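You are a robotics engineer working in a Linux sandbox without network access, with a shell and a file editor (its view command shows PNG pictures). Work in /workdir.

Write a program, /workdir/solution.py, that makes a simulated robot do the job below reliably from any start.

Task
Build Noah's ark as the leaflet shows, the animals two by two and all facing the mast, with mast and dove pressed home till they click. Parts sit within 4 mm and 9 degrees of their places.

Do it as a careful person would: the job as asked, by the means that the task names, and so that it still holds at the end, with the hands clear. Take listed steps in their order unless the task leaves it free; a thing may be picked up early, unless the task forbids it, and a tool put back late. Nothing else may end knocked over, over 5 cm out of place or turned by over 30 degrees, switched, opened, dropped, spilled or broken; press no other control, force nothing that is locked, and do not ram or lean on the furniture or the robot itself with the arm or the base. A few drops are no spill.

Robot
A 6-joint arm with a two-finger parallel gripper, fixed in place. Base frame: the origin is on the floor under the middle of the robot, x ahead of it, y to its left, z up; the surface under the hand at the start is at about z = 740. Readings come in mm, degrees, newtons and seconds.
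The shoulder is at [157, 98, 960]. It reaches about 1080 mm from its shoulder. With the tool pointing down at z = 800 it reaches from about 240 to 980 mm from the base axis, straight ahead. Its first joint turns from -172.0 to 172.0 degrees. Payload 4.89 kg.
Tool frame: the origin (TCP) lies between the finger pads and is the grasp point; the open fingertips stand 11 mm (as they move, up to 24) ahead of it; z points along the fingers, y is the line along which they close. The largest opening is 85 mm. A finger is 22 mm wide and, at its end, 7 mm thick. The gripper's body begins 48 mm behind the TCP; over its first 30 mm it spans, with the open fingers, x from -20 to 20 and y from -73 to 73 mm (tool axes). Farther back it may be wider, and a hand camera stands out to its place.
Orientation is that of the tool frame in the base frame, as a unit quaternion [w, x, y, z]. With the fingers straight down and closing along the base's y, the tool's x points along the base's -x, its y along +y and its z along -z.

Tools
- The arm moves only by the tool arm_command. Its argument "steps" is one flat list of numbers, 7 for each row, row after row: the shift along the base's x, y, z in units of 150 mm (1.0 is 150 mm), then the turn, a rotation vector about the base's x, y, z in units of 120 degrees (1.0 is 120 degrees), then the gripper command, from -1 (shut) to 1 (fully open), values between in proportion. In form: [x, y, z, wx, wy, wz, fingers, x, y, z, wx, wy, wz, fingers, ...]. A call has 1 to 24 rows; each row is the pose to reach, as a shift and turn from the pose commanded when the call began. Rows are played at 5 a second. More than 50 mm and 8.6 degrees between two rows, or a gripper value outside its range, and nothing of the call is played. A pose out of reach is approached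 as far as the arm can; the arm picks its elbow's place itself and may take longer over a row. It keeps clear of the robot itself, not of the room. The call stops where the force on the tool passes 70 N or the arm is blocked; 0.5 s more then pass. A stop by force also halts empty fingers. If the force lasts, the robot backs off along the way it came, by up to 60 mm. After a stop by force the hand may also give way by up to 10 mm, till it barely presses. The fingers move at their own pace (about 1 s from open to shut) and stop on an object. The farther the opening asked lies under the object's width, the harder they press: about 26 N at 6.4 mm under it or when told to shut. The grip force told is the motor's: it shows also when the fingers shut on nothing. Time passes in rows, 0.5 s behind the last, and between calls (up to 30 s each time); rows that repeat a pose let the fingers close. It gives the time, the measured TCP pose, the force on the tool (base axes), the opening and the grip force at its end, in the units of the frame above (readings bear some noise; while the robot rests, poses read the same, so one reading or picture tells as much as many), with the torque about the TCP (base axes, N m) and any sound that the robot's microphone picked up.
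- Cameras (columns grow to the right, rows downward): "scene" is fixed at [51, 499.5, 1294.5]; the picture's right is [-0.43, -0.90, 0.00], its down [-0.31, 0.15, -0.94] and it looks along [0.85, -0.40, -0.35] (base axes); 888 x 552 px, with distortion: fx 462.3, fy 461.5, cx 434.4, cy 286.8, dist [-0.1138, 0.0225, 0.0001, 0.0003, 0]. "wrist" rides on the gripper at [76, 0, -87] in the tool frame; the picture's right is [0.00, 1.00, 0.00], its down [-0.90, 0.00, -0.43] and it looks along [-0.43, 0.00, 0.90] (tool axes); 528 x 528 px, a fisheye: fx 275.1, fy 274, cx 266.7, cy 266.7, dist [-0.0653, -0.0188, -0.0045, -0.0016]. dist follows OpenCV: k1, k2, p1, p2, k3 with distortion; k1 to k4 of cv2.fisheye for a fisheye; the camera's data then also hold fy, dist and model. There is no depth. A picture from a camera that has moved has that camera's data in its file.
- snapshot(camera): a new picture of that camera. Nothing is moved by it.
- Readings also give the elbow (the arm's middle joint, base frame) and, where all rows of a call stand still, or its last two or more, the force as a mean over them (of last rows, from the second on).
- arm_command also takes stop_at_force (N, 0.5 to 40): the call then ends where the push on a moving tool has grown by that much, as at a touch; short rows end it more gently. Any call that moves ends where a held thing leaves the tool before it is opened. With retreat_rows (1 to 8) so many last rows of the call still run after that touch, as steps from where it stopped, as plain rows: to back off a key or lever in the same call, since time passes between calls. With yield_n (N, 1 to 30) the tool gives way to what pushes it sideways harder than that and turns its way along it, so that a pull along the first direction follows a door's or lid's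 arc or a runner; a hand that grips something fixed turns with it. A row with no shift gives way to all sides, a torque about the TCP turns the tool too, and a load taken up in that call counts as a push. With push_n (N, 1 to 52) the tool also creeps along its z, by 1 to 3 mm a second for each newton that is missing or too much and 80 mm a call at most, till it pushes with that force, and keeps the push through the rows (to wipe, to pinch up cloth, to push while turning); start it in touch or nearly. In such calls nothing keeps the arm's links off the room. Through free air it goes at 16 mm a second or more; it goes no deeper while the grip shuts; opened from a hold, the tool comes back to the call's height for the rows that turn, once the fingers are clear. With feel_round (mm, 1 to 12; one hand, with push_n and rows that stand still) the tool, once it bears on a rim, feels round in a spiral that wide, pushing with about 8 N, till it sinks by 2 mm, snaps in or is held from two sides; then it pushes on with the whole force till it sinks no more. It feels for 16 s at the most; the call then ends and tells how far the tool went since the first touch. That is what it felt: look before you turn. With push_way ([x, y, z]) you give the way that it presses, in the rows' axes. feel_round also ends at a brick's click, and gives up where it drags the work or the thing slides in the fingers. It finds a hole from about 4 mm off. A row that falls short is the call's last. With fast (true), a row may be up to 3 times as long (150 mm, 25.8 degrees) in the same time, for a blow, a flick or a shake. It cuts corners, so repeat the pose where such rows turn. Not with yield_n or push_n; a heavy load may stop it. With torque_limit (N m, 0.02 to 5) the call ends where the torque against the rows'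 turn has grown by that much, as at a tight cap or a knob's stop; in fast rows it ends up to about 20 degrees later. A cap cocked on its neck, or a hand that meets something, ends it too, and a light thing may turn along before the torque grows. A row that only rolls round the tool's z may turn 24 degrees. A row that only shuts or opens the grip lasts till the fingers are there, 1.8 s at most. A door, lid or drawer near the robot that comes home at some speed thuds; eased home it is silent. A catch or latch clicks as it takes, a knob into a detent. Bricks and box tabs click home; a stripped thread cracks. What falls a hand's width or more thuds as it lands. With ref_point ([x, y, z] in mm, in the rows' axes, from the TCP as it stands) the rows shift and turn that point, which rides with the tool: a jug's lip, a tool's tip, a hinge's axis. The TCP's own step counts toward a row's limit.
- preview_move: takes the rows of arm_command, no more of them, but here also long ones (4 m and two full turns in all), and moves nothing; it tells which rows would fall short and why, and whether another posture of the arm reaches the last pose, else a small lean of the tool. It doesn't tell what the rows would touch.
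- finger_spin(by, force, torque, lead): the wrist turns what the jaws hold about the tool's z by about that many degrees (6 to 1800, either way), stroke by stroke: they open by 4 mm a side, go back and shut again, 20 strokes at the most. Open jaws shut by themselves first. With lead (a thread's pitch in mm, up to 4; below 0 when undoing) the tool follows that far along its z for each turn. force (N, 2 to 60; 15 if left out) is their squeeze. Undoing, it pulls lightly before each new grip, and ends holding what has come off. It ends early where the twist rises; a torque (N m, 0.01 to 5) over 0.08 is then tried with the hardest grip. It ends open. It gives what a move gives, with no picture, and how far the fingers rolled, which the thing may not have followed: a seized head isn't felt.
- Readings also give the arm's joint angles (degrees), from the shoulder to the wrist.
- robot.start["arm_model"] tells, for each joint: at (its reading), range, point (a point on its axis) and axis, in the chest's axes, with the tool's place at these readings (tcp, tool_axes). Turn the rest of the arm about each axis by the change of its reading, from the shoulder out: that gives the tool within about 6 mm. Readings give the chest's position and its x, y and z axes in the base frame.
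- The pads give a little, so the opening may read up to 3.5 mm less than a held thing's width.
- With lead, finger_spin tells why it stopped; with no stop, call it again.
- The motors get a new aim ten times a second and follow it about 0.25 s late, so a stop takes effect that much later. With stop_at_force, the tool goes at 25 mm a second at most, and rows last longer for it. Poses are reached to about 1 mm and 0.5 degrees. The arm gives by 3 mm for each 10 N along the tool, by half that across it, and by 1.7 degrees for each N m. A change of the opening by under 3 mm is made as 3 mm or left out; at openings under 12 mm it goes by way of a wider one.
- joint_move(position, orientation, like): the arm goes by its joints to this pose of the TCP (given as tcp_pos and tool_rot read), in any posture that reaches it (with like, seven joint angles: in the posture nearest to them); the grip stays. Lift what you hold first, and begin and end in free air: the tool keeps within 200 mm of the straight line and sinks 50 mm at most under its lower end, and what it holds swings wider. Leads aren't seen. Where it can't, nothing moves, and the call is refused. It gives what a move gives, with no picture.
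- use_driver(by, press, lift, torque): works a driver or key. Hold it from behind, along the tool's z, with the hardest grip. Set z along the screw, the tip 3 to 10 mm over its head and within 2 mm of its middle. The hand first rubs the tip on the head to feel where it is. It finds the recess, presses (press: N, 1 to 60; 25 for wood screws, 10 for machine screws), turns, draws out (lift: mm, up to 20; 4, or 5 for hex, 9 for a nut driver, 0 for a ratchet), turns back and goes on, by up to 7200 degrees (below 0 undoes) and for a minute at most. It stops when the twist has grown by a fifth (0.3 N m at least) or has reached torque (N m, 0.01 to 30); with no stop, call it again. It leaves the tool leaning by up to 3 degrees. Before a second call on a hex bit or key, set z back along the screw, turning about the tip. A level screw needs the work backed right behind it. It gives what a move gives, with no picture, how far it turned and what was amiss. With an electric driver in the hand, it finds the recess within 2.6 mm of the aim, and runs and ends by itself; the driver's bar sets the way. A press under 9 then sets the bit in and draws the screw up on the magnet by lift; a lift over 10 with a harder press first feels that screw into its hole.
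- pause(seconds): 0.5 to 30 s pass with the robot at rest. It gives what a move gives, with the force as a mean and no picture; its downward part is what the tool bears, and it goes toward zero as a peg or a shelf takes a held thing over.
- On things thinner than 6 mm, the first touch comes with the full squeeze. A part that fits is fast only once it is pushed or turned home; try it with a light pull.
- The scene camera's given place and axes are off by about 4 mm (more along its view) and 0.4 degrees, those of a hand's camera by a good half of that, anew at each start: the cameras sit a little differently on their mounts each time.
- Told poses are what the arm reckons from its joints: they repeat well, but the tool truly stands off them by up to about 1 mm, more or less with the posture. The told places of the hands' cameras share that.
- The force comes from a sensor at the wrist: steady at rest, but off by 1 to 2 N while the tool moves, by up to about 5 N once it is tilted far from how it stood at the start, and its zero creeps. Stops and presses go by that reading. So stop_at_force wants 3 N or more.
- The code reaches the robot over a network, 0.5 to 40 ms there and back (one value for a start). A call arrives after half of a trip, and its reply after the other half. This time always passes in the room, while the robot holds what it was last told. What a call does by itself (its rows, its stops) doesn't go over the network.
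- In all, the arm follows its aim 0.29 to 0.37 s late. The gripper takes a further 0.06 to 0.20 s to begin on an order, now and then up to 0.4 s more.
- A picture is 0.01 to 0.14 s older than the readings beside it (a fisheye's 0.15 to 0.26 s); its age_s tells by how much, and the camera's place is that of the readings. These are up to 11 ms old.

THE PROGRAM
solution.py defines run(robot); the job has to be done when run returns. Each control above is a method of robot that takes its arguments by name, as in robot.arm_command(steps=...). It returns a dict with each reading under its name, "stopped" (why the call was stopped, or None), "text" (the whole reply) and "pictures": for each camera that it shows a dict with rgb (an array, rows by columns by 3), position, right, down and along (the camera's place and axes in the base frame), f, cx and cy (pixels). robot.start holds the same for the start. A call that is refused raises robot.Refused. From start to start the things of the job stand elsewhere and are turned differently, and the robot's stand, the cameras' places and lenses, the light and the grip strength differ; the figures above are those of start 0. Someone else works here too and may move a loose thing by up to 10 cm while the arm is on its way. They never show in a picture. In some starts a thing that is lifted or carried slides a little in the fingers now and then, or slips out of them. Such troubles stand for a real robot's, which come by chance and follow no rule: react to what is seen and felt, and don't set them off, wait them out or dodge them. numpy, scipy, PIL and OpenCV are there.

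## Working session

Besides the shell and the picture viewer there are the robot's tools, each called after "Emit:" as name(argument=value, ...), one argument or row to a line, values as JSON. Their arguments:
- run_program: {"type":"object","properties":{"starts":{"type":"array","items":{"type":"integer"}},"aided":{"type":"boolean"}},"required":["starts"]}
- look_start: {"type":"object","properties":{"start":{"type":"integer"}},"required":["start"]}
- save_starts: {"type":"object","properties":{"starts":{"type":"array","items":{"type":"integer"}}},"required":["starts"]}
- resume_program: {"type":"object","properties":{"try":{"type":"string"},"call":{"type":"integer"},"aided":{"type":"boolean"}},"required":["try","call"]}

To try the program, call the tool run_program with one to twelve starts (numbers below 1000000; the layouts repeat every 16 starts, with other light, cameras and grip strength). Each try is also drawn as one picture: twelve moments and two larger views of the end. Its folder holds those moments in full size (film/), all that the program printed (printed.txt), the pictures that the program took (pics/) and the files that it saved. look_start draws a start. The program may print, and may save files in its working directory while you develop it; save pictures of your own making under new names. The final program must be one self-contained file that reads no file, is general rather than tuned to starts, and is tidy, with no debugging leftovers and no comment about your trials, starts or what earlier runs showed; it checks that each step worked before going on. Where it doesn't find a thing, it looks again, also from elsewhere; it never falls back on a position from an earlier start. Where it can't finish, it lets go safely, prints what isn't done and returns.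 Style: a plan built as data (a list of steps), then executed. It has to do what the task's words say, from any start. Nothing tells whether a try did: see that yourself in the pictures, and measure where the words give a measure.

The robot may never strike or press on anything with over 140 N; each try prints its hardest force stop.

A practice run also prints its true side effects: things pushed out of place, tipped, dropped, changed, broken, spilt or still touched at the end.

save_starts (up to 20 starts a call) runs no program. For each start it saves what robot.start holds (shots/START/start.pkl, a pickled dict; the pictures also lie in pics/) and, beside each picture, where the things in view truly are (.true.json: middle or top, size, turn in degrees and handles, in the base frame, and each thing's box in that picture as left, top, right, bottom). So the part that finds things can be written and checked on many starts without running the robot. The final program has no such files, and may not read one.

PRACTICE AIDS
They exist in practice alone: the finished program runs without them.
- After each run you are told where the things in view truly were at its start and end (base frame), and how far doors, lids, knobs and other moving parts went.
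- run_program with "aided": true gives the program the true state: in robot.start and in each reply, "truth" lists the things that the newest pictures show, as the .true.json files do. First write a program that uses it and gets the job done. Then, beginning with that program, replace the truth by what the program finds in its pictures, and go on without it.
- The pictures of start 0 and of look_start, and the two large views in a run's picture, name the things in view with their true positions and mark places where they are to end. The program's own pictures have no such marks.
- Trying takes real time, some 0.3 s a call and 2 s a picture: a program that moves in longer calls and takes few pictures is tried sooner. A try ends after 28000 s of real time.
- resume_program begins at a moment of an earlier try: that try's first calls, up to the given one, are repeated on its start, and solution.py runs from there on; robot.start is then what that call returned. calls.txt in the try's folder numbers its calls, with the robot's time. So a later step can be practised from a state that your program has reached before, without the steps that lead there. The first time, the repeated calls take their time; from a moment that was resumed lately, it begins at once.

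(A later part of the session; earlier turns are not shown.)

View /workdir/v/a.jpg

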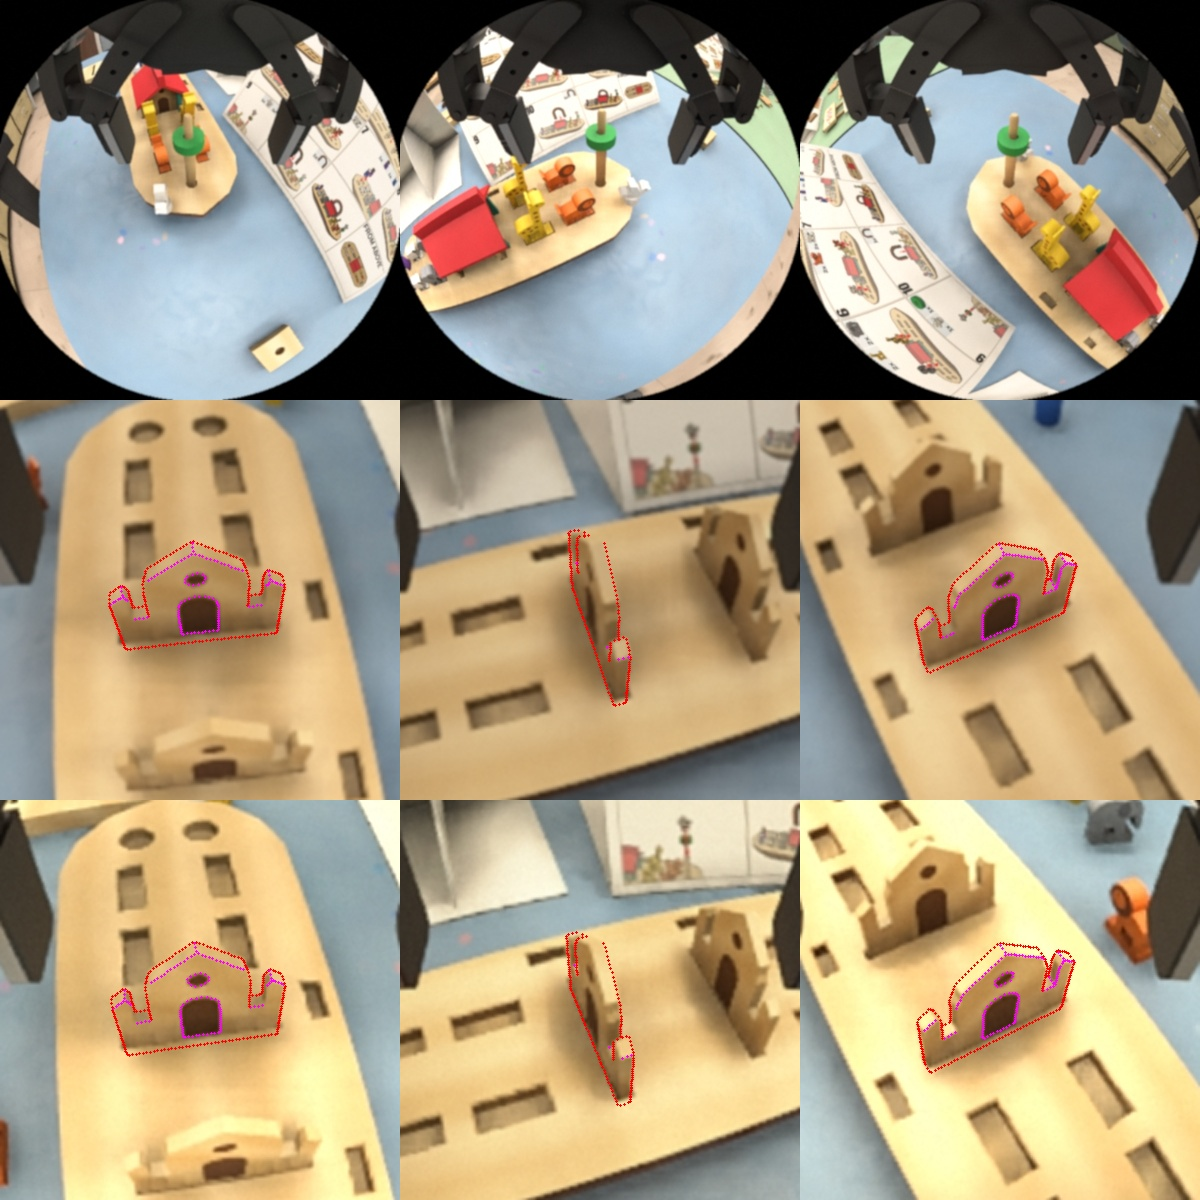

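```bash
cd /workdir && wc -l src/*.py && cat src/00_head.py src/10_geom.py src/20_parts.py
```

```text
   26 src/00_head.py
  247 src/10_geom.py
  176 src/20_parts.py
  239 src/30_vision.py
  324 src/35_scene.py
  144 src/40_arm.py
  287 src/50_plan.py
  466 src/60_build.py
 1909 total
"""Builds the toy ark of the leaflet.

Every part has a small 3D model. The wrist camera is calibrated on the hull, the parts are found by colour and
outline, and their poses are fitted to the edges in the pictures: on the table, in the fingers and on the deck.
PLAN lists the leaflet's steps; Builder carries them out and checks each one. Units: mm, degrees, newtons.
"""
from collections import Counter
from contextlib import suppress
from dataclasses import dataclass
from functools import cached_property, lru_cache, partial
from itertools import chain, islice, product
from operator import attrgetter, itemgetter

import cv2
import numpy as np
from scipy.spatial import ConvexHull, cKDTree
from scipy.spatial.transform import Rotation

TABLE_Z = 740.0
DECK = 46.0


def log(*items):
    print(*(np.round(np.float64(i), 2).tolist() if isinstance(i, (np.ndarray, float, np.floating)) else i for i in items))


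# ---------------------------------------------------------------- poses and cameras

def shift(x=0.0, y=0.0, z=0.0):
    pose = np.eye(4)
    pose[:3, 3] = x, y, z
    return pose


def turn(x=0.0, y=0.0, z=0.0):
    """The pose turned by a rotation vector."""
    pose = np.eye(4)
    pose[:3, :3] = cv2.Rodrigues(np.radians([x, y, z]))[0]
    return pose


def nudge(six):
    return shift(*six[:3]) @ turn(*six[3:])


def inverse(pose):
    out = np.eye(4)
    out[:3, :3] = pose[:3, :3].T
    out[:3, 3] = -pose[:3, 3] @ pose[:3, :3]
    return out


def apply(pose, points):
    return np.asarray(points, float) @ pose[:3, :3].T + pose[:3, 3]


def unit(vectors):
    return vectors / (np.linalg.norm(vectors, axis=-1, keepdims=True) + 1e-12)


def yaw_of(pose):
    return float(np.degrees(np.arctan2(pose[1, 0], pose[0, 0])))


def tilt_of(pose):
    return float(np.degrees(np.arccos(np.clip(pose[2, 2], -1, 1))))


def up_of(pose):
    """Which way is up in a pose's own axes."""
    return tuple(pose[2, :3].round(3))


def turn_between(a, b):
    return Rotation.from_matrix(b[:3, :3] @ a[:3, :3].T).as_rotvec(degrees=True)


def apart(a, b):
    """Distance and angle between two poses."""
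    return float(np.linalg.norm(a[:3, 3] - b[:3, 3])), float(np.linalg.norm(turn_between(a, b)))


def distinct(poses, count):
    """The first few of some poses that are clearly turned against each other."""
    kept = []
    for pose in poses:
        if len(kept) < count and all(apart(pose, other)[1] > 40 for other in kept):
            kept.append(pose)
    return kept


class Lens:
    """Projection between a camera's own axes and its pixels."""

    def __init__(self, picture):
        self.focal = np.array([picture["f"], picture.get("fy", picture["f"])], float)
        self.centre = np.array([picture["cx"], picture["cy"]], float)
        self.dist = np.array(picture.get("dist", np.zeros(5)), float)
        self.fisheye = picture.get("model") == "fisheye"

    def project(self, points):
        flat, depth, k = points[..., :2], points[..., 2], self.dist
        radius = np.linalg.norm(flat, axis=-1) + 1e-9
        angle = np.arctan2(radius, depth)
        if self.fisheye:
            s = angle ** 2
            reach = angle * (1 + s * (k[0] + s * (k[1] + s * (k[2] + s * k[3]))))
        else:
            s = np.tan(angle) ** 2
            reach = np.tan(angle) * (1 + s * (k[0] + s * (k[1] + s * k[4])))
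        reach = np.where(angle > 1.2, 3.0, reach)
        return flat * (reach / radius)[..., None] * self.focal + self.centre


# ---------------------------------------------------------------- shapes

def oval(x, y, half_width, half_height=None, count=24):
    angles = np.arange(count) * 2 * np.pi / count
    return np.c_[x + half_width * np.cos(angles), y + (half_height or half_width) * np.sin(angles)]


def stroke(start, end, radius):
    return cv2.convexHull(np.float32(np.r_[oval(*start, radius), oval(*end, radius)]))[:, 0]


def rectangle(x, y, width, height):
    return np.array([[-1, -1], [1, -1], [1, 1], [-1, 1]]) * [width / 2, height / 2] + [x, y]


def mirrored(half):
    return list(half) + [(-x, z) for x, z in reversed(half) if x]


def merged(*outlines):
    """The outline round overlapping outlines; a hole in it is joined to it by a slit."""
    scale, origin = 16, np.array([30, 5])
    image = np.zeros((100 * scale, 60 * scale), np.uint8)
    for outline in outlines:
        cv2.fillPoly(image, [np.int32(((outline + origin) * scale).round())], 1)
    contours = sorted(cv2.findContours(image, cv2.RETR_LIST, cv2.CHAIN_APPROX_NONE)[0], key=cv2.contourArea)
    *holes, outer = (cv2.approxPolyDP(c, 0.2 * scale, True)[:, 0] / scale - origin for c in contours)
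    for hole in holes[-1:]:
        gaps = np.linalg.norm(outer[:, None] - hole, axis=2)
        i, j = np.unravel_index(gaps.argmin(), gaps.shape)
        outer = np.r_[outer[:i + 1], hole[j:], hole[:j + 1], outer[i:]]
    return outer


def lifted(outline, axis, level):
    return np.insert(np.array(outline, float), axis, level, axis=1)


def area_vector(face):
    return np.cross(face, np.roll(face, -1, 0)).sum(0) / 2


def prism(outline, axis, low, high):
    """The faces of an outline drawn out along an axis, each wound counter-clockwise from outside."""
    bottom, top = lifted(outline, axis, low), lifted(outline, axis, high)
    if area_vector(top)[axis] < 0:
        bottom, top = bottom[::-1], top[::-1]
    sides = [np.array([bottom[i - 1], bottom[i], top[i], top[i - 1]]) for i in range(len(top))]
    return [top, bottom[::-1]] + sides


def slab(outline, thickness):
    return prism(outline, 1, -thickness / 2, thickness / 2)


def lathe(profile, count=20):
    """The faces of a (radius, height) profile, listed from below, turned about an upright axis."""
    rings = [lifted(oval(0, 0, radius, count=count), 2, z) for radius, z in profile]
    sides = [np.array([a[i - 1], a[i], b[i], b[i - 1]]) for a, b in zip(rings, rings[1:]) for i in range(count)]
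    return [rings[-1], rings[0][::-1]] + sides


def mark(outline, axis, level, facing=1):
    """An outline painted on, or cut into, a face."""
    loop = lifted(outline, axis, level)
    return loop if area_vector(loop)[axis] * facing > 0 else loop[::-1]


def side_marks(outlines, thickness):
    return [mark(outline, 1, side * thickness / 2, side) for outline in outlines for side in (-1, 1)]


def triangulate(face):
    normal, left, triangles = area_vector(face), list(face), []
    while len(left) > 3:
        for i in range(len(left)):
            ear = np.array([left[i - 2], left[i - 1], left[i]])
            inward = np.cross(normal, np.roll(ear, -1, 0) - ear)
            inside = (((np.array(left)[:, None] - ear) * inward).sum(2) > 1e-6).all(1)
            if area_vector(ear) @ normal > 0 and not inside.any():
                break
        triangles.append(ear)
        del left[i - 1]
    return triangles + [np.array(left)]


def subdivided(loop, longest=20.0):
    return np.concatenate([np.linspace(a, b, int(np.linalg.norm(b - a) / longest) + 1, endpoint=False)
                           for a, b in zip(loop, np.roll(loop, -1, 0))])


class Shape:
    """A solid as triangles, with the edges that a picture may show and points that cover its skin."""

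    def __init__(self, faces, marks=(), spacing=3.0, edges_above=-np.inf):
        self.faces, self.marks = faces, list(marks)
        self.triangles = np.array([t for face in faces for t in triangulate(face)])
        corners = np.concatenate(faces)
        self.low, self.high = corners.min(0), corners.max(0)
        self.middle = (self.low + self.high) / 2
        self.radius = float(np.linalg.norm(corners - self.middle, axis=1).max())
        self.corners = np.unique(corners.round(3), axis=0)
        self.skin = self._cover(spacing)
        self._find_edges(spacing * 0.6, edges_above)
        rims = [subdivided(face) for face in faces]
        self.rims, self.rim_starts = np.concatenate(rims), np.cumsum([0] + [len(rim) for rim in rims])
        self.normals = np.array([area_vector(face) for face in faces])

    def _cover(self, spacing):
        points = []
        for a, b, c in self.triangles:
            steps = int(max(map(np.linalg.norm, (b - a, c - a, c - b))) / spacing * 1.5) + 1
            u, v = np.nonzero(np.add.outer(np.arange(steps + 1), np.arange(steps + 1)) <= steps)
            points.append(a + (np.outer(u, b - a) + np.outer(v, c - a)) / steps)
        points = np.concatenate([self.corners] + points)
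        return points[np.unique((points / spacing).round(), axis=0, return_index=True)[1]]

    def _find_edges(self, spacing, lowest):
        edges = {}
        for face in self.faces + self.marks:
            normal = unit(area_vector(face))
            for a, b in zip(face, np.roll(face, -1, 0)):
                edges.setdefault(frozenset((tuple(a.round(3)), tuple(b.round(3)))), [a, b]).append(normal)
        rows = []
        for a, b, *normals in edges.values():
            if len(normals) > 2 or min(a[2], b[2]) < lowest:
                continue
            count = int(np.linalg.norm(b - a) / spacing + 0.6)
            for i in range(count):
                rows.append([a + (b - a) * (i + 0.5) / count, unit(b - a), normals[0], normals[-1],
                             np.full(3, len(normals))])
        self.edge_at, self.edge_way, self.edge_left, self.edge_right, uses = np.array(rows).transpose(1, 0, 2)
        self.edge_marked = uses[:, 0] == 1
        self.edge_sharp = (self.edge_left * self.edge_right).sum(1) < 0.65

    def edges_from(self, eye):
        """Edge points that face an eye: places, directions with the solid on their left, and which are outline."""
        sight = unit(eye - self.edge_at)
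        left, right = (sight * self.edge_left).sum(1), (sight * self.edge_right).sum(1)
        outline = left * right < 0
        keep = outline | ((np.minimum(left, right) > 0.25) & (self.edge_sharp | self.edge_marked))
        way = self.edge_way * np.where(left > 0, 1, -1)[:, None]
        return self.edge_at[keep], way[keep], outline[keep]

    def hides(self, eye, points, slack=0.6):
        """Which points lie behind the solid as seen from an eye, all in the shape's own axes."""
        lengths = np.linalg.norm(points - eye, axis=1)
        rays = (points - eye) / lengths[:, None]
        hidden = np.linalg.norm(np.cross(rays, self.middle - eye), axis=1) < self.radius
        if hidden.any():
            a, b, c = (self.triangles - eye).transpose(1, 0, 2)
            sides = np.array([np.cross(a, b), np.cross(b, c), np.cross(c, a)])
            volume = (sides[0] * c).sum(1)
            parts = rays[hidden] @ sides[:, volume < 0].transpose(0, 2, 1)
            nearer = volume[volume < 0] > parts.sum(0) * (lengths[hidden, None] - slack)
            hidden[hidden] = ((parts < 0).all(0) & nearer).any(1)
        return hidden


# ---------------------------------------------------------------- the kit
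# A part's origin is the middle of its foot; x is the way it faces and z is up. The hull's x points to the mast.

DECK_RIM = mirrored([(232, 0), (215.4, 39.7), (192.1, 62.1), (165, 72)])
DECK_OUTLINE = DECK_RIM + [(x, -y) for x, y in reversed(DECK_RIM) if y]
STOWED = {"rack": (("gable", -110), ("wall", -55), ("gable", 0), ("wall", 55), ("rainbow", 110)),
          "stand": (("mast", 0),)}
STOWED_AT = 5.0


def hull_shape():
    holes = ([rectangle(x, 0, 7.8, 77.5) for x in (-36, 36)]
             + [rectangle(x, y, 38.2, 16.3) for x in (-141, -88, 88, 141) for y in (-27, 27)]
             + [oval(-187, y, 11.5) for y in (-21, 21)] + [oval(187, 0, 6.7, count=12)]
             + [rectangle(x, 60, 23.2, 10) for x in (-45.5, 45.5)])
    keel = prism(np.array(DECK_OUTLINE) * [0.86, 0.7], 2, 0, 37)
    return Shape(prism(DECK_OUTLINE, 2, 37, DECK) + keel, [mark(h, 2, DECK) for h in holes], 5, edges_above=45)


def rack_shape():
    widths = {"gable": 80, "wall": 104, "rainbow": 116}
    slots = [mark(rectangle(0, y, widths[name], 10 if name == "rainbow" else 8), 2, 22) for name, y in STOWED["rack"]]
    return Shape(prism(rectangle(0, 0, 135, 260), 2, 0, 22), slots, 6)


def stand_shape():
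    return Shape(prism(rectangle(0, 0, 60, 60), 2, 0, 22), [mark(oval(0, 0, 7.2, count=12), 2, 22)], 4)


def board_shape():
    """The room that a leaflet's easel may take up behind the middle of its near edge."""
    return Shape(prism([(0, 0), (5, 2), (70, 170), (65, 270), (135, 270), (200, 0)], 0, -210, 210), spacing=9)


def animal(outlines, paint):
    return Shape(slab(merged(rectangle(0, 5, 36, 10), *outlines), 14), side_marks(paint, 14))


def lion_shape():
    return animal([oval(10.5, 36, 11.5), oval(-3.5, 26.5, 15, 8), stroke((-16.3, 30), (-19.5, 42), 2),
                   rectangle(6, 17, 6, 18), rectangle(-12.8, 17, 6, 18)], [oval(12, 35.3, 6.6, count=14)])


def elephant_shape():
    return animal([oval(10.5, 39, 9.2), oval(-5.2, 33, 15.8, 13.8), stroke((18, 38), (19.3, 19), 3),
                   rectangle(4.1, 17, 8.4, 20), rectangle(-12.6, 17, 8.8, 20)], [])


def sheep_shape():
    wool = [oval(x, 33.4, 5.3) for x in (5.2, -3, -11.4)]
    return animal([oval(15.7, 35.2, 5.8, 4.8), oval(-2.8, 26.8, 15.8, 9.8), *wool,
                   rectangle(5.9, 15, 5, 14), rectangle(-10.9, 15, 5, 14)], [oval(16, 35, 5.1, 4.2, 12)])


def giraffe_shape():
    spots = [oval(x, z, 2.2, count=8) for x, z in
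             ((10.8, 65), (9.6, 57), (8.2, 49), (4, 38), (-4, 42), (-3, 35), (-11, 39))]
    return animal([oval(-3, 38.2, 14.6, 8.2), stroke((7.4, 39.5), (11.9, 72.5), 3.8), oval(15.2, 74.5, 7.8, 4.6),
                   stroke((10.5, 78), (9.9, 82.7), 1.3), rectangle(6.9, 22, 5.3, 28),
                   rectangle(-12.4, 22, 5.5, 28)], spots)


def dove_shape():
    bird = merged(oval(0, 21, 11.8, 7), oval(10, 27, 4.6), np.array([(13.5, 29), (18.3, 26.4), (13.5, 25.2)]),
                  np.array([(-6.6, 24), (-9.2, 41.2), (-1.1, 40), (5.5, 25)]),
                  np.array([(-6, 24.3), (-15.9, 28.7), (-17.8, 23.2), (-8, 17.6)]))
    return Shape(slab(bird, 12) + lathe([(9.5, 0), (9.5, 16)]))


def doll_shape():
    head = [(9.5 * np.cos(a), 44.5 + 9.5 * np.sin(a)) for a in np.radians([-50, -25, 0, 22, 44, 64, 82])]
    return Shape(lathe([(10.25, 0), (10.25, 29.5), *head]))


def gable_shape():
    half = [(38, 0), (38, 43.5), (31.6, 48.6), (29.6, 44.5), (29.6, 29), (22.4, 29), (22.4, 49), (19.8, 58), (0, 73.8)]
    door = np.r_[oval(0, 33.5, 9)[:13], [(-9, 9.5), (9, 9.5)]]
    return Shape(slab(mirrored(half), 6), side_marks([door, oval(0, 55.7, 4.5, count=12)], 6))


def wall_shape():
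    half = [(50, 39), (50, 0), (41.6, 0), (39.6, 6), (39.6, 20), (32.4, 20), (32.4, 6), (30.4, 0)]
    return Shape(slab(mirrored(half), 6), side_marks([oval(x, 21.5, 4.5, count=12) for x in (-18, 0, 18)], 6))


def roof_shape():
    return Shape(prism(mirrored([(5, 53), (5, 35), (44, 4), (44, 0), (0, 33)]), 0, -54, 54))


def rainbow_shape():
    def arch(radius, foot):
        return np.r_[[(radius, foot)], oval(0, 68, radius, count=40)[:21], [(-radius, foot)]]

    stripe = np.r_[arch(49, 10), arch(45.5, 10)[::-1]]
    return Shape(slab(np.r_[arch(56, 0), arch(35, 0)[::-1]], 8), side_marks([stripe], 8))


def mast_shape():
    return Shape(lathe([(6, 0), (6, 82), (4, 82), (4, 123), (2.5, 126)]))


def ring_shape():
    return Shape(lathe([(7, 0), (15, 3.5), (15, 16)]), [mark(oval(0, 0, 4.8, count=14), 2, 16)], edges_above=3)


SHAPES = {"hull": hull_shape, "rack": rack_shape, "stand": stand_shape, "board": board_shape, "lion": lion_shape,
          "elephant": elephant_shape, "sheep": sheep_shape, "giraffe": giraffe_shape, "dove": dove_shape,
          "blue doll": doll_shape, "purple doll": doll_shape, "gable": gable_shape, "wall": wall_shape,
          "roof": roof_shape, "rainbow": rainbow_shape, "mast": mast_shape, "ring": ring_shape}
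ROUND = ("blue doll", "purple doll", "mast", "ring")
REVERSIBLE = ("gable", "wall", "roof", "rainbow")


@lru_cache(None)
def shape_of(name):
    return SHAPES[name]()


def unrolled(name, pose):
    """A pose with a round part that is lying down rolled until its y is level."""
    lying = name in ROUND and abs(pose[2, 2]) < 0.9
    return pose @ turn(z=np.degrees(np.arctan2(pose[2, 1], pose[2, 0]))) if lying else pose


@lru_cache(None)
def rests_of(name):
    """The ways in which a part can rest with its middle over the origin: upright, then the steadiest others."""
    shape = shape_of(name)
    centre, planes = shape.skin.mean(0), ConvexHull(shape.corners).equations
    heights = -(planes[:, :3] @ centre + planes[:, 3])
    downs = [np.array([0, 0, -1.0])]
    for height, down in sorted(zip(heights, planes[:, :3]), key=lambda pair: pair[0]):
        steady = (planes[:, :3] @ down * height <= heights + 1e-6).all()
        alike = [abs(down[2] - old[2]) if name in ROUND else np.linalg.norm(down - old) for old in downs]
        if steady and min(alike) > 0.35:
            downs.append(down)
    poses = []
    for down in downs[:7]:
        pose = np.eye(4)
        pose[:3, :3] = Rotation.align_vectors([0, 0, -1], down)[0].as_matrix()
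        pose = shift(*-apply(pose, shape.middle)[:2], -apply(pose, shape.corners)[:, 2].min()) @ pose
        poses.append(unrolled(name, pose))
    return poses


def rest_near(name, pose):
    return max(rests_of(name), key=lambda rest: rest[2, :3] @ unrolled(name, pose)[2, :3])


def fingertip(gap):
    """How far the fingertips stand ahead of the TCP at an opening."""
    return np.sqrt(57.5 ** 2 - (gap / 2 - 5.7) ** 2) - 33


@lru_cache(None)
def hand_boxes(gap):
    """Boxes round the gripper in the tool's axes, as lowest and highest corners; the pads come first."""
    y, tip = gap / 2, fingertip(gap)
    finger = [((-11, y, tip - 38), (11, y + 8, tip)),
              ((-9, y + 8, tip - 38), (9, y + 14, tip - 3)),
              ((-19.5, y + 0.5, tip - 75), (19.5, y + 16, tip - 37.5)),
              ((-14, y + 15, tip - 62), (14, y + 32, tip - 42)),
              ((-14, y + 15, tip - 80), (14, y / 2 + 52, tip - 56))]
    fingers = [box for (a, b, c), (d, e, f) in finger for box in (((a, b, c), (d, e, f)), ((a, -e, c), (d, -b, f)))]
    half = 65 + gap / 10
    return np.array(fingers + [((-20, -half, -100), (20, half, -52)), ((-52, -40, -280), (39, 40, -76)),
                               ((40, -20, -125), (102, 20, -72))])


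@lru_cache(None)
def hand_shape(gap):
    boxes = hand_boxes(gap)[:-1]
    return Shape([face for low, high in boxes
                  for face in prism(rectangle(*(low + high)[:2] / 2, *(high - low)[:2]), 2, low[2], high[2])], spacing=30)
```

```bash
cd /workdir && cat src/30_vision.py
```

```text
# ---------------------------------------------------------------- seeing

# A paint is a mean and a spread of redness, blueness and brightness, as View.tints gives them.
PAINTS = {"table": ((0, 0, -0.1), (0.03, 0.025, 0.35)),
          "pale": ((0.13, -0.1, -0.1), (0.03, 0.028, 0.45)),
          "wood": ((0.28, -0.39, -0.1), (0.06, 0.07, 0.45)),
          "lit wood": ((0.1, -0.28, 0.2), (0.06, 0.055, 0.12)),
          "floor": ((0.235, -0.21, -0.05), (0.03, 0.025, 0.3)),
          "orange": ((0.69, -0.68, -0.45), (0.1, 0.12, 0.35)),
          "yellow": ((0.3, -1.15, -0.3), (0.06, 0.22, 0.3)),
          "blue": ((-0.37, 0.42, -0.75), (0.09, 0.1, 0.3)),
          "purple": ((0.46, 0.54, -0.75), (0.1, 0.12, 0.3)),
          "red": ((1.15, -0.07, -0.45), (0.18, 0.06, 0.3)),
          "teal": ((-0.58, -0.18, -0.5), (0.15, 0.05, 0.35)),
          "green": ((-0.55, -0.63, -0.45), (0.1, 0.09, 0.3)),
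          "black": ((0.18, -0.14, -1.7), (0.08, 0.08, 0.35))}
WOOD, STRIPES = ("wood", "lit wood"), ("red", "orange", "yellow", "green", "blue", "purple")
COATS = {"hull": WOOD, "rack": WOOD, "stand": WOOD, "gable": WOOD, "mast": WOOD, "board": ("pale", "floor"),
         "elephant": ("pale",), "sheep": ("pale",), "dove": ("pale",), "lion": ("orange",), "giraffe": ("yellow",),
         "blue doll": ("blue",), "purple doll": ("purple",), "wall": ("teal",), "roof": ("red",), "ring": ("green",),
         "rainbow": STRIPES + WOOD}


def sample(image, pixels, interpolation=cv2.INTER_LINEAR):
    pixels = np.float32(pixels)
    return cv2.remap(image, pixels[..., 0], pixels[..., 1], interpolation)


class View:
    """A wrist picture with the tool's pose at that moment."""

    def __init__(self, picture, reading, gap):
        self.rgb, self.lens, self.gap = np.asarray(picture["rgb"]), Lens(picture), gap
        self.told = shift(*picture["position"])
        axes = np.array([picture["right"], picture["down"], picture["along"]])
        self.told[:3, :3] = Rotation.from_matrix(axes.T).as_matrix()
        self.reading, self.tool, self.pose = reading, reading, self.told
        self.hand = hand_shape(round(gap))

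    def project(self, points):
        return self.lens.project(apply(inverse(self.pose), points))

    def framed(self, pixels):
        return np.linalg.norm(pixels - self.lens.centre, axis=-1) < 0.46 * len(self.rgb)

    @cached_property
    def smooth(self):
        return cv2.GaussianBlur(np.float32(self.rgb), (0, 0), 0.6)

    @cached_property
    def tints(self):
        """Each pixel's redness, blueness and brightness on a log scale, counted from the table's."""
        red, green, blue = np.log(self.smooth + 12).transpose(2, 0, 1)
        tints = np.dstack([red - green, blue - green, np.log(self.smooth.mean(2) + 12)])
        some = tints[::3, ::3].reshape(-1, 3)
        table = np.float32([-0.15, 0.1, 5.1])
        for width in (0.13, 0.08, 0.05):
            near = (np.linalg.norm(some[:, :2] - table[:2], axis=1) < width) & (some[:, 2] > 4.4)
            table = np.median(some[near], axis=0) if near.sum() > 20 else table
        return tints - table

    @cached_property
    def paints(self):
        """For each paint, how likely each pixel shows it (0 to 255)."""
        tints, odds = self.tints, {}
        for name, (mean, spread) in PAINTS.items():
            far = (tints - np.float32(mean)) ** 2 @ np.float32(spread) ** -2
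            odds[name] = float(np.prod(spread)) ** -0.5 / (1 + far / 7) ** 5
        odds["pale"] += np.float32(300) * ((self.smooth[..., 0] > 240) & (self.smooth[..., 2] > 228))
        total = sum(odds.values()) + 0.02
        return {name: np.uint8(255 * odd / total) for name, odd in odds.items()}

    def likeness(self, paints):
        return sum(np.float32(self.paints[paint]) for paint in paints) / 255

    def ground(self, coat):
        """How likely each pixel shows the table or a wooden top rather than a thing of this coat."""
        return self.likeness(["table"]) + ("wood" not in coat) * 0.3 * self.likeness(WOOD)

    def in_sight(self, points, solids):
        """Which points none of some solids hides."""
        keep = np.ones(len(points), bool)
        for solid, place in solids:
            back = inverse(place)
            keep[keep] = ~solid.hides(apply(back, self.pose[:3, 3]), apply(back, points[keep]))
        return keep

    def draw(self, shape, pose, corner=(0, 0), size=None):
        """A shape's silhouette in a window of the picture."""
        mask = np.zeros(self.rgb.shape[:2] if size is None else (size[1], size[0]), np.uint8)
        pixels = np.int32((self.project(apply(pose, shape.rims)) - corner) * 16)
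        sight = apply(inverse(pose), self.pose[:3, 3]) - shape.rims[shape.rim_starts[:-1]]
        for face in np.flatnonzero((sight * shape.normals).sum(1) > 0):
            cv2.fillPoly(mask, [pixels[shape.rim_starts[face]:shape.rim_starts[face + 1]]], 1, shift=4)
        return mask

    @cached_property
    def open(self):
        """The pixels that show the room rather than the hand."""
        free = 1 - cv2.dilate(self.draw(self.hand, self.tool), np.ones((3, 3), np.uint8))
        return free * self.framed(np.indices(free.shape).T)


def seen_edges(view, shape, pose, others=()):
    """The shape's edge points that nothing hides, with their pixels, outward normals and which are outline."""
    eye = view.pose[:3, 3]
    at, way, outline = shape.edges_from(apply(inverse(pose), eye))
    points = apply(pose, at)
    pixels = view.project(points)
    keep = view.framed(pixels) & view.in_sight(points, [(shape, pose), (view.hand, view.tool), *others])
    along = view.project(apply(pose, at + 0.1 * way)) - pixels
    keep &= np.linalg.norm(along, axis=1) * np.linalg.norm(points - eye, axis=1) > 0.03 * view.lens.focal[0]
    return at[keep], pixels[keep], unit(along[keep])[:, ::-1] * [-1, 1], outline[keep]


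class Match:
    """Where a view shows a shape's edges, searched within some pixels of where a pose puts them."""

    def __init__(self, view, shape, pose, reach, paints=(), others=()):
        at, pixels, normals, outline = seen_edges(view, shape, pose, others)
        self.view, self.at, self.normals, self.outline = view, at, normals, outline
        self.pixels, self.weights = pixels, np.zeros(len(at))
        if not len(at):
            return
        steps = np.arange(-reach - 2, reach + 2.1, 0.5)
        lines = pixels[:, None] + normals[:, None] * steps[:, None]
        beside = normals[:, None, ::-1] * [-0.8, 0.8]
        colours = sum(sample(view.smooth, lines + beside * side, cv2.INTER_CUBIC) for side in (-1, 0, 1)).clip(1) / 3
        slope = np.linalg.norm(colours[:, 4:-2] - colours[:, 2:-4], axis=2)
        steps, height = steps[4:-4], slope[:, 1:-1]
        merit = ((height >= slope[:, 2:]) & (height > slope[:, :-2]) & (height > 5)) * np.sqrt(height)
        merit = merit * np.exp(-(steps / reach) ** 2)
        if paints:
            like = sample(view.likeness(paints), lines)
            merit[outline] *= (0.4 + (like[:, :-8] - like[:, 8:]).clip(-0.2))[outline]
        i, j = np.arange(len(at)), merit.argmax(1)
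        before, peak, after = slope[i, j], slope[i, j + 1], slope[i, j + 2]
        found = steps[j] + (0.25 * (before - after) / (before - 2 * peak + after - 1e-6)).clip(-0.5, 0.5)
        # Edges between two colours are drawn more sharply than edges between light and shade.
        coloured = (np.linalg.norm(unit(colours[i, j]) - unit(colours[i, j + 8]), axis=1) / 0.06 - 0.5).clip(0, 1)
        self.pixels = pixels + normals * found[:, None] + np.outer(1 - coloured, [0.15, 0.4])
        self.weights = (merit[i, j] > 0) * (0.35 + 0.65 * coloured)
        inner, outer = colours[i, j].sum(1), colours[i, j + 8].sum(1)
        self.glare = (inner - outer) / (inner + outer)

    def errors(self, pose, swell=(0, 0), camera=None):
        relative = inverse(self.view.pose if camera is None else camera) @ pose
        return ((self.view.lens.project(apply(relative, self.at)) - self.pixels) * self.normals).sum(1) + swell[0] * self.outline + swell[1] * self.glare


def agreement(matches, pose, swell):
    """The share of the edges that lie where a pose puts them."""
    return float(np.concatenate([(abs(m.errors(pose, swell)) < 1) & (m.weights > 0) for m in matches]).mean())


def solve(errors, values, spread, tolerance):
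    """Least squares that discounts outliers and keeps each value within about its spread of zero."""
    stiffness = (0.8 / np.maximum(spread, 1e-4)) ** 2
    for _ in range(3):
        error = errors(values)
        slopes = np.array([(errors(values + step) - error) / 1e-3 for step in np.eye(len(values)) * 1e-3])
        weighted = slopes / (1 + (error / tolerance) ** 2)
        values = values - np.linalg.solve(weighted @ slopes.T + np.diag(stiffness), weighted @ error + stiffness * values)
    return values


def fit(name, pose, views, freedom, others=(), reaches=(5, 3, 2), frame=None):
    """The pose that best explains the edges, and the share of the edges that it explains.

    Freedom tells how far it may shift and turn in a frame, by default the base's axes at the thing's middle.
    """
    frame = shift(*apply(pose, shape_of(name).middle)) if frame is None else frame
    relative, values = inverse(frame) @ pose, np.zeros(8)
    for reach in reaches:
        matches = [Match(view, shape_of(name), pose, reach, COATS[name], others) for view in views]
        matches = [match for match in matches if match.weights.any()]
        if not matches:
            return pose, 0.0

        def errors(v):
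            trial = frame @ nudge(v[:6]) @ relative
            return np.concatenate([match.errors(trial, v[6:]) * match.weights for match in matches])

        values = solve(errors, values, np.r_[freedom, 0.3, 1], reach / 5)
        pose = frame @ nudge(values[:6]) @ relative
    fit.last = values
    return pose, agreement(matches, pose, values[6:])


def eyes(view, doll):
    """How clearly a view shows a doll's two eyes, and the turn about its axis at which they are."""
    angles, heights = np.meshgrid(np.radians(np.arange(0, 360, 3)), np.arange(41.5, 46, 0.5))
    outward = np.dstack([np.cos(angles), np.sin(angles), 0 * angles])
    points = apply(doll, 9 * outward + heights[..., None] * [0, 0, 1])
    light = sample(view.tints[..., 2], view.project(points), cv2.INTER_CUBIC)
    facing = (outward @ doll[:3, :3].T * unit(view.pose[:3, 3] - points)).sum(2) > 0.2
    dark = (np.minimum(np.roll(light, 5, 1), np.roll(light, -5, 1)) - light).clip(0) * facing
    pair = np.sqrt(np.roll(dark, 7, 1) * np.roll(dark, -7, 1)).max(0)
    return float(pair.max()), 3.0 * pair.argmax()


class Eye:
    """The wrist camera, and how it truly sits on the tool."""

    def __init__(self):
        self.told_mount = self.mount = self.offset = None

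    def place(self, view):
        if self.mount is not None:
            view.tool = shift(*-self.offset) @ view.told @ inverse(self.told_mount)
            view.tool[:3, 3] += 0.35 * (view.reading[:3, 3] - view.tool[:3, 3])
            view.pose = view.tool @ self.mount
        return view

    def calibrate(self, views, hull):
        """Fits the camera's mount and the hull's pose to views from several sides; gives what fit gives."""
        system = np.concatenate([np.c_[view.reading[:3, :3], np.eye(3)] for view in views] + [0.1 * np.eye(6)[3:]])
        gaps = np.concatenate([view.told[:3, 3] - view.reading[:3, 3] for view in views] + [np.zeros(3)])
        arm, self.offset = np.linalg.lstsq(system, gaps, rcond=None)[0].reshape(2, 3)
        self.told_mount = self.mount = shift(*arm)
        turns = Rotation.from_matrix([(inverse(view.reading) @ view.told)[:3, :3] for view in views])
        self.told_mount[:3, :3] = turns.mean().as_matrix()
        values = np.zeros(14)
        for reach in (14, 10, 6, 3, 2, 2):
            matches = [Match(self.place(view), shape_of("hull"), hull @ nudge(values[6:12]), reach, COATS["hull"]) for view in views]

            def errors(v):
                mount, pose = self.told_mount @ nudge(v[:6]), hull @ nudge(v[6:12])
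                return np.concatenate([m.errors(pose, v[12:], m.view.tool @ mount) * m.weights for m in matches])

            values = solve(errors, values, [3, 3, 5, 1, 1, 1, 20, 20, 0, 0.1, 0.1, 5, 0.3, 1], reach / 5)
            self.mount = self.told_mount @ nudge(values[:6])
        self.last = values
        for view in views:
            self.place(view)
        hull = hull @ nudge(values[6:12])
        return hull, agreement(matches, hull, values[12:])
```

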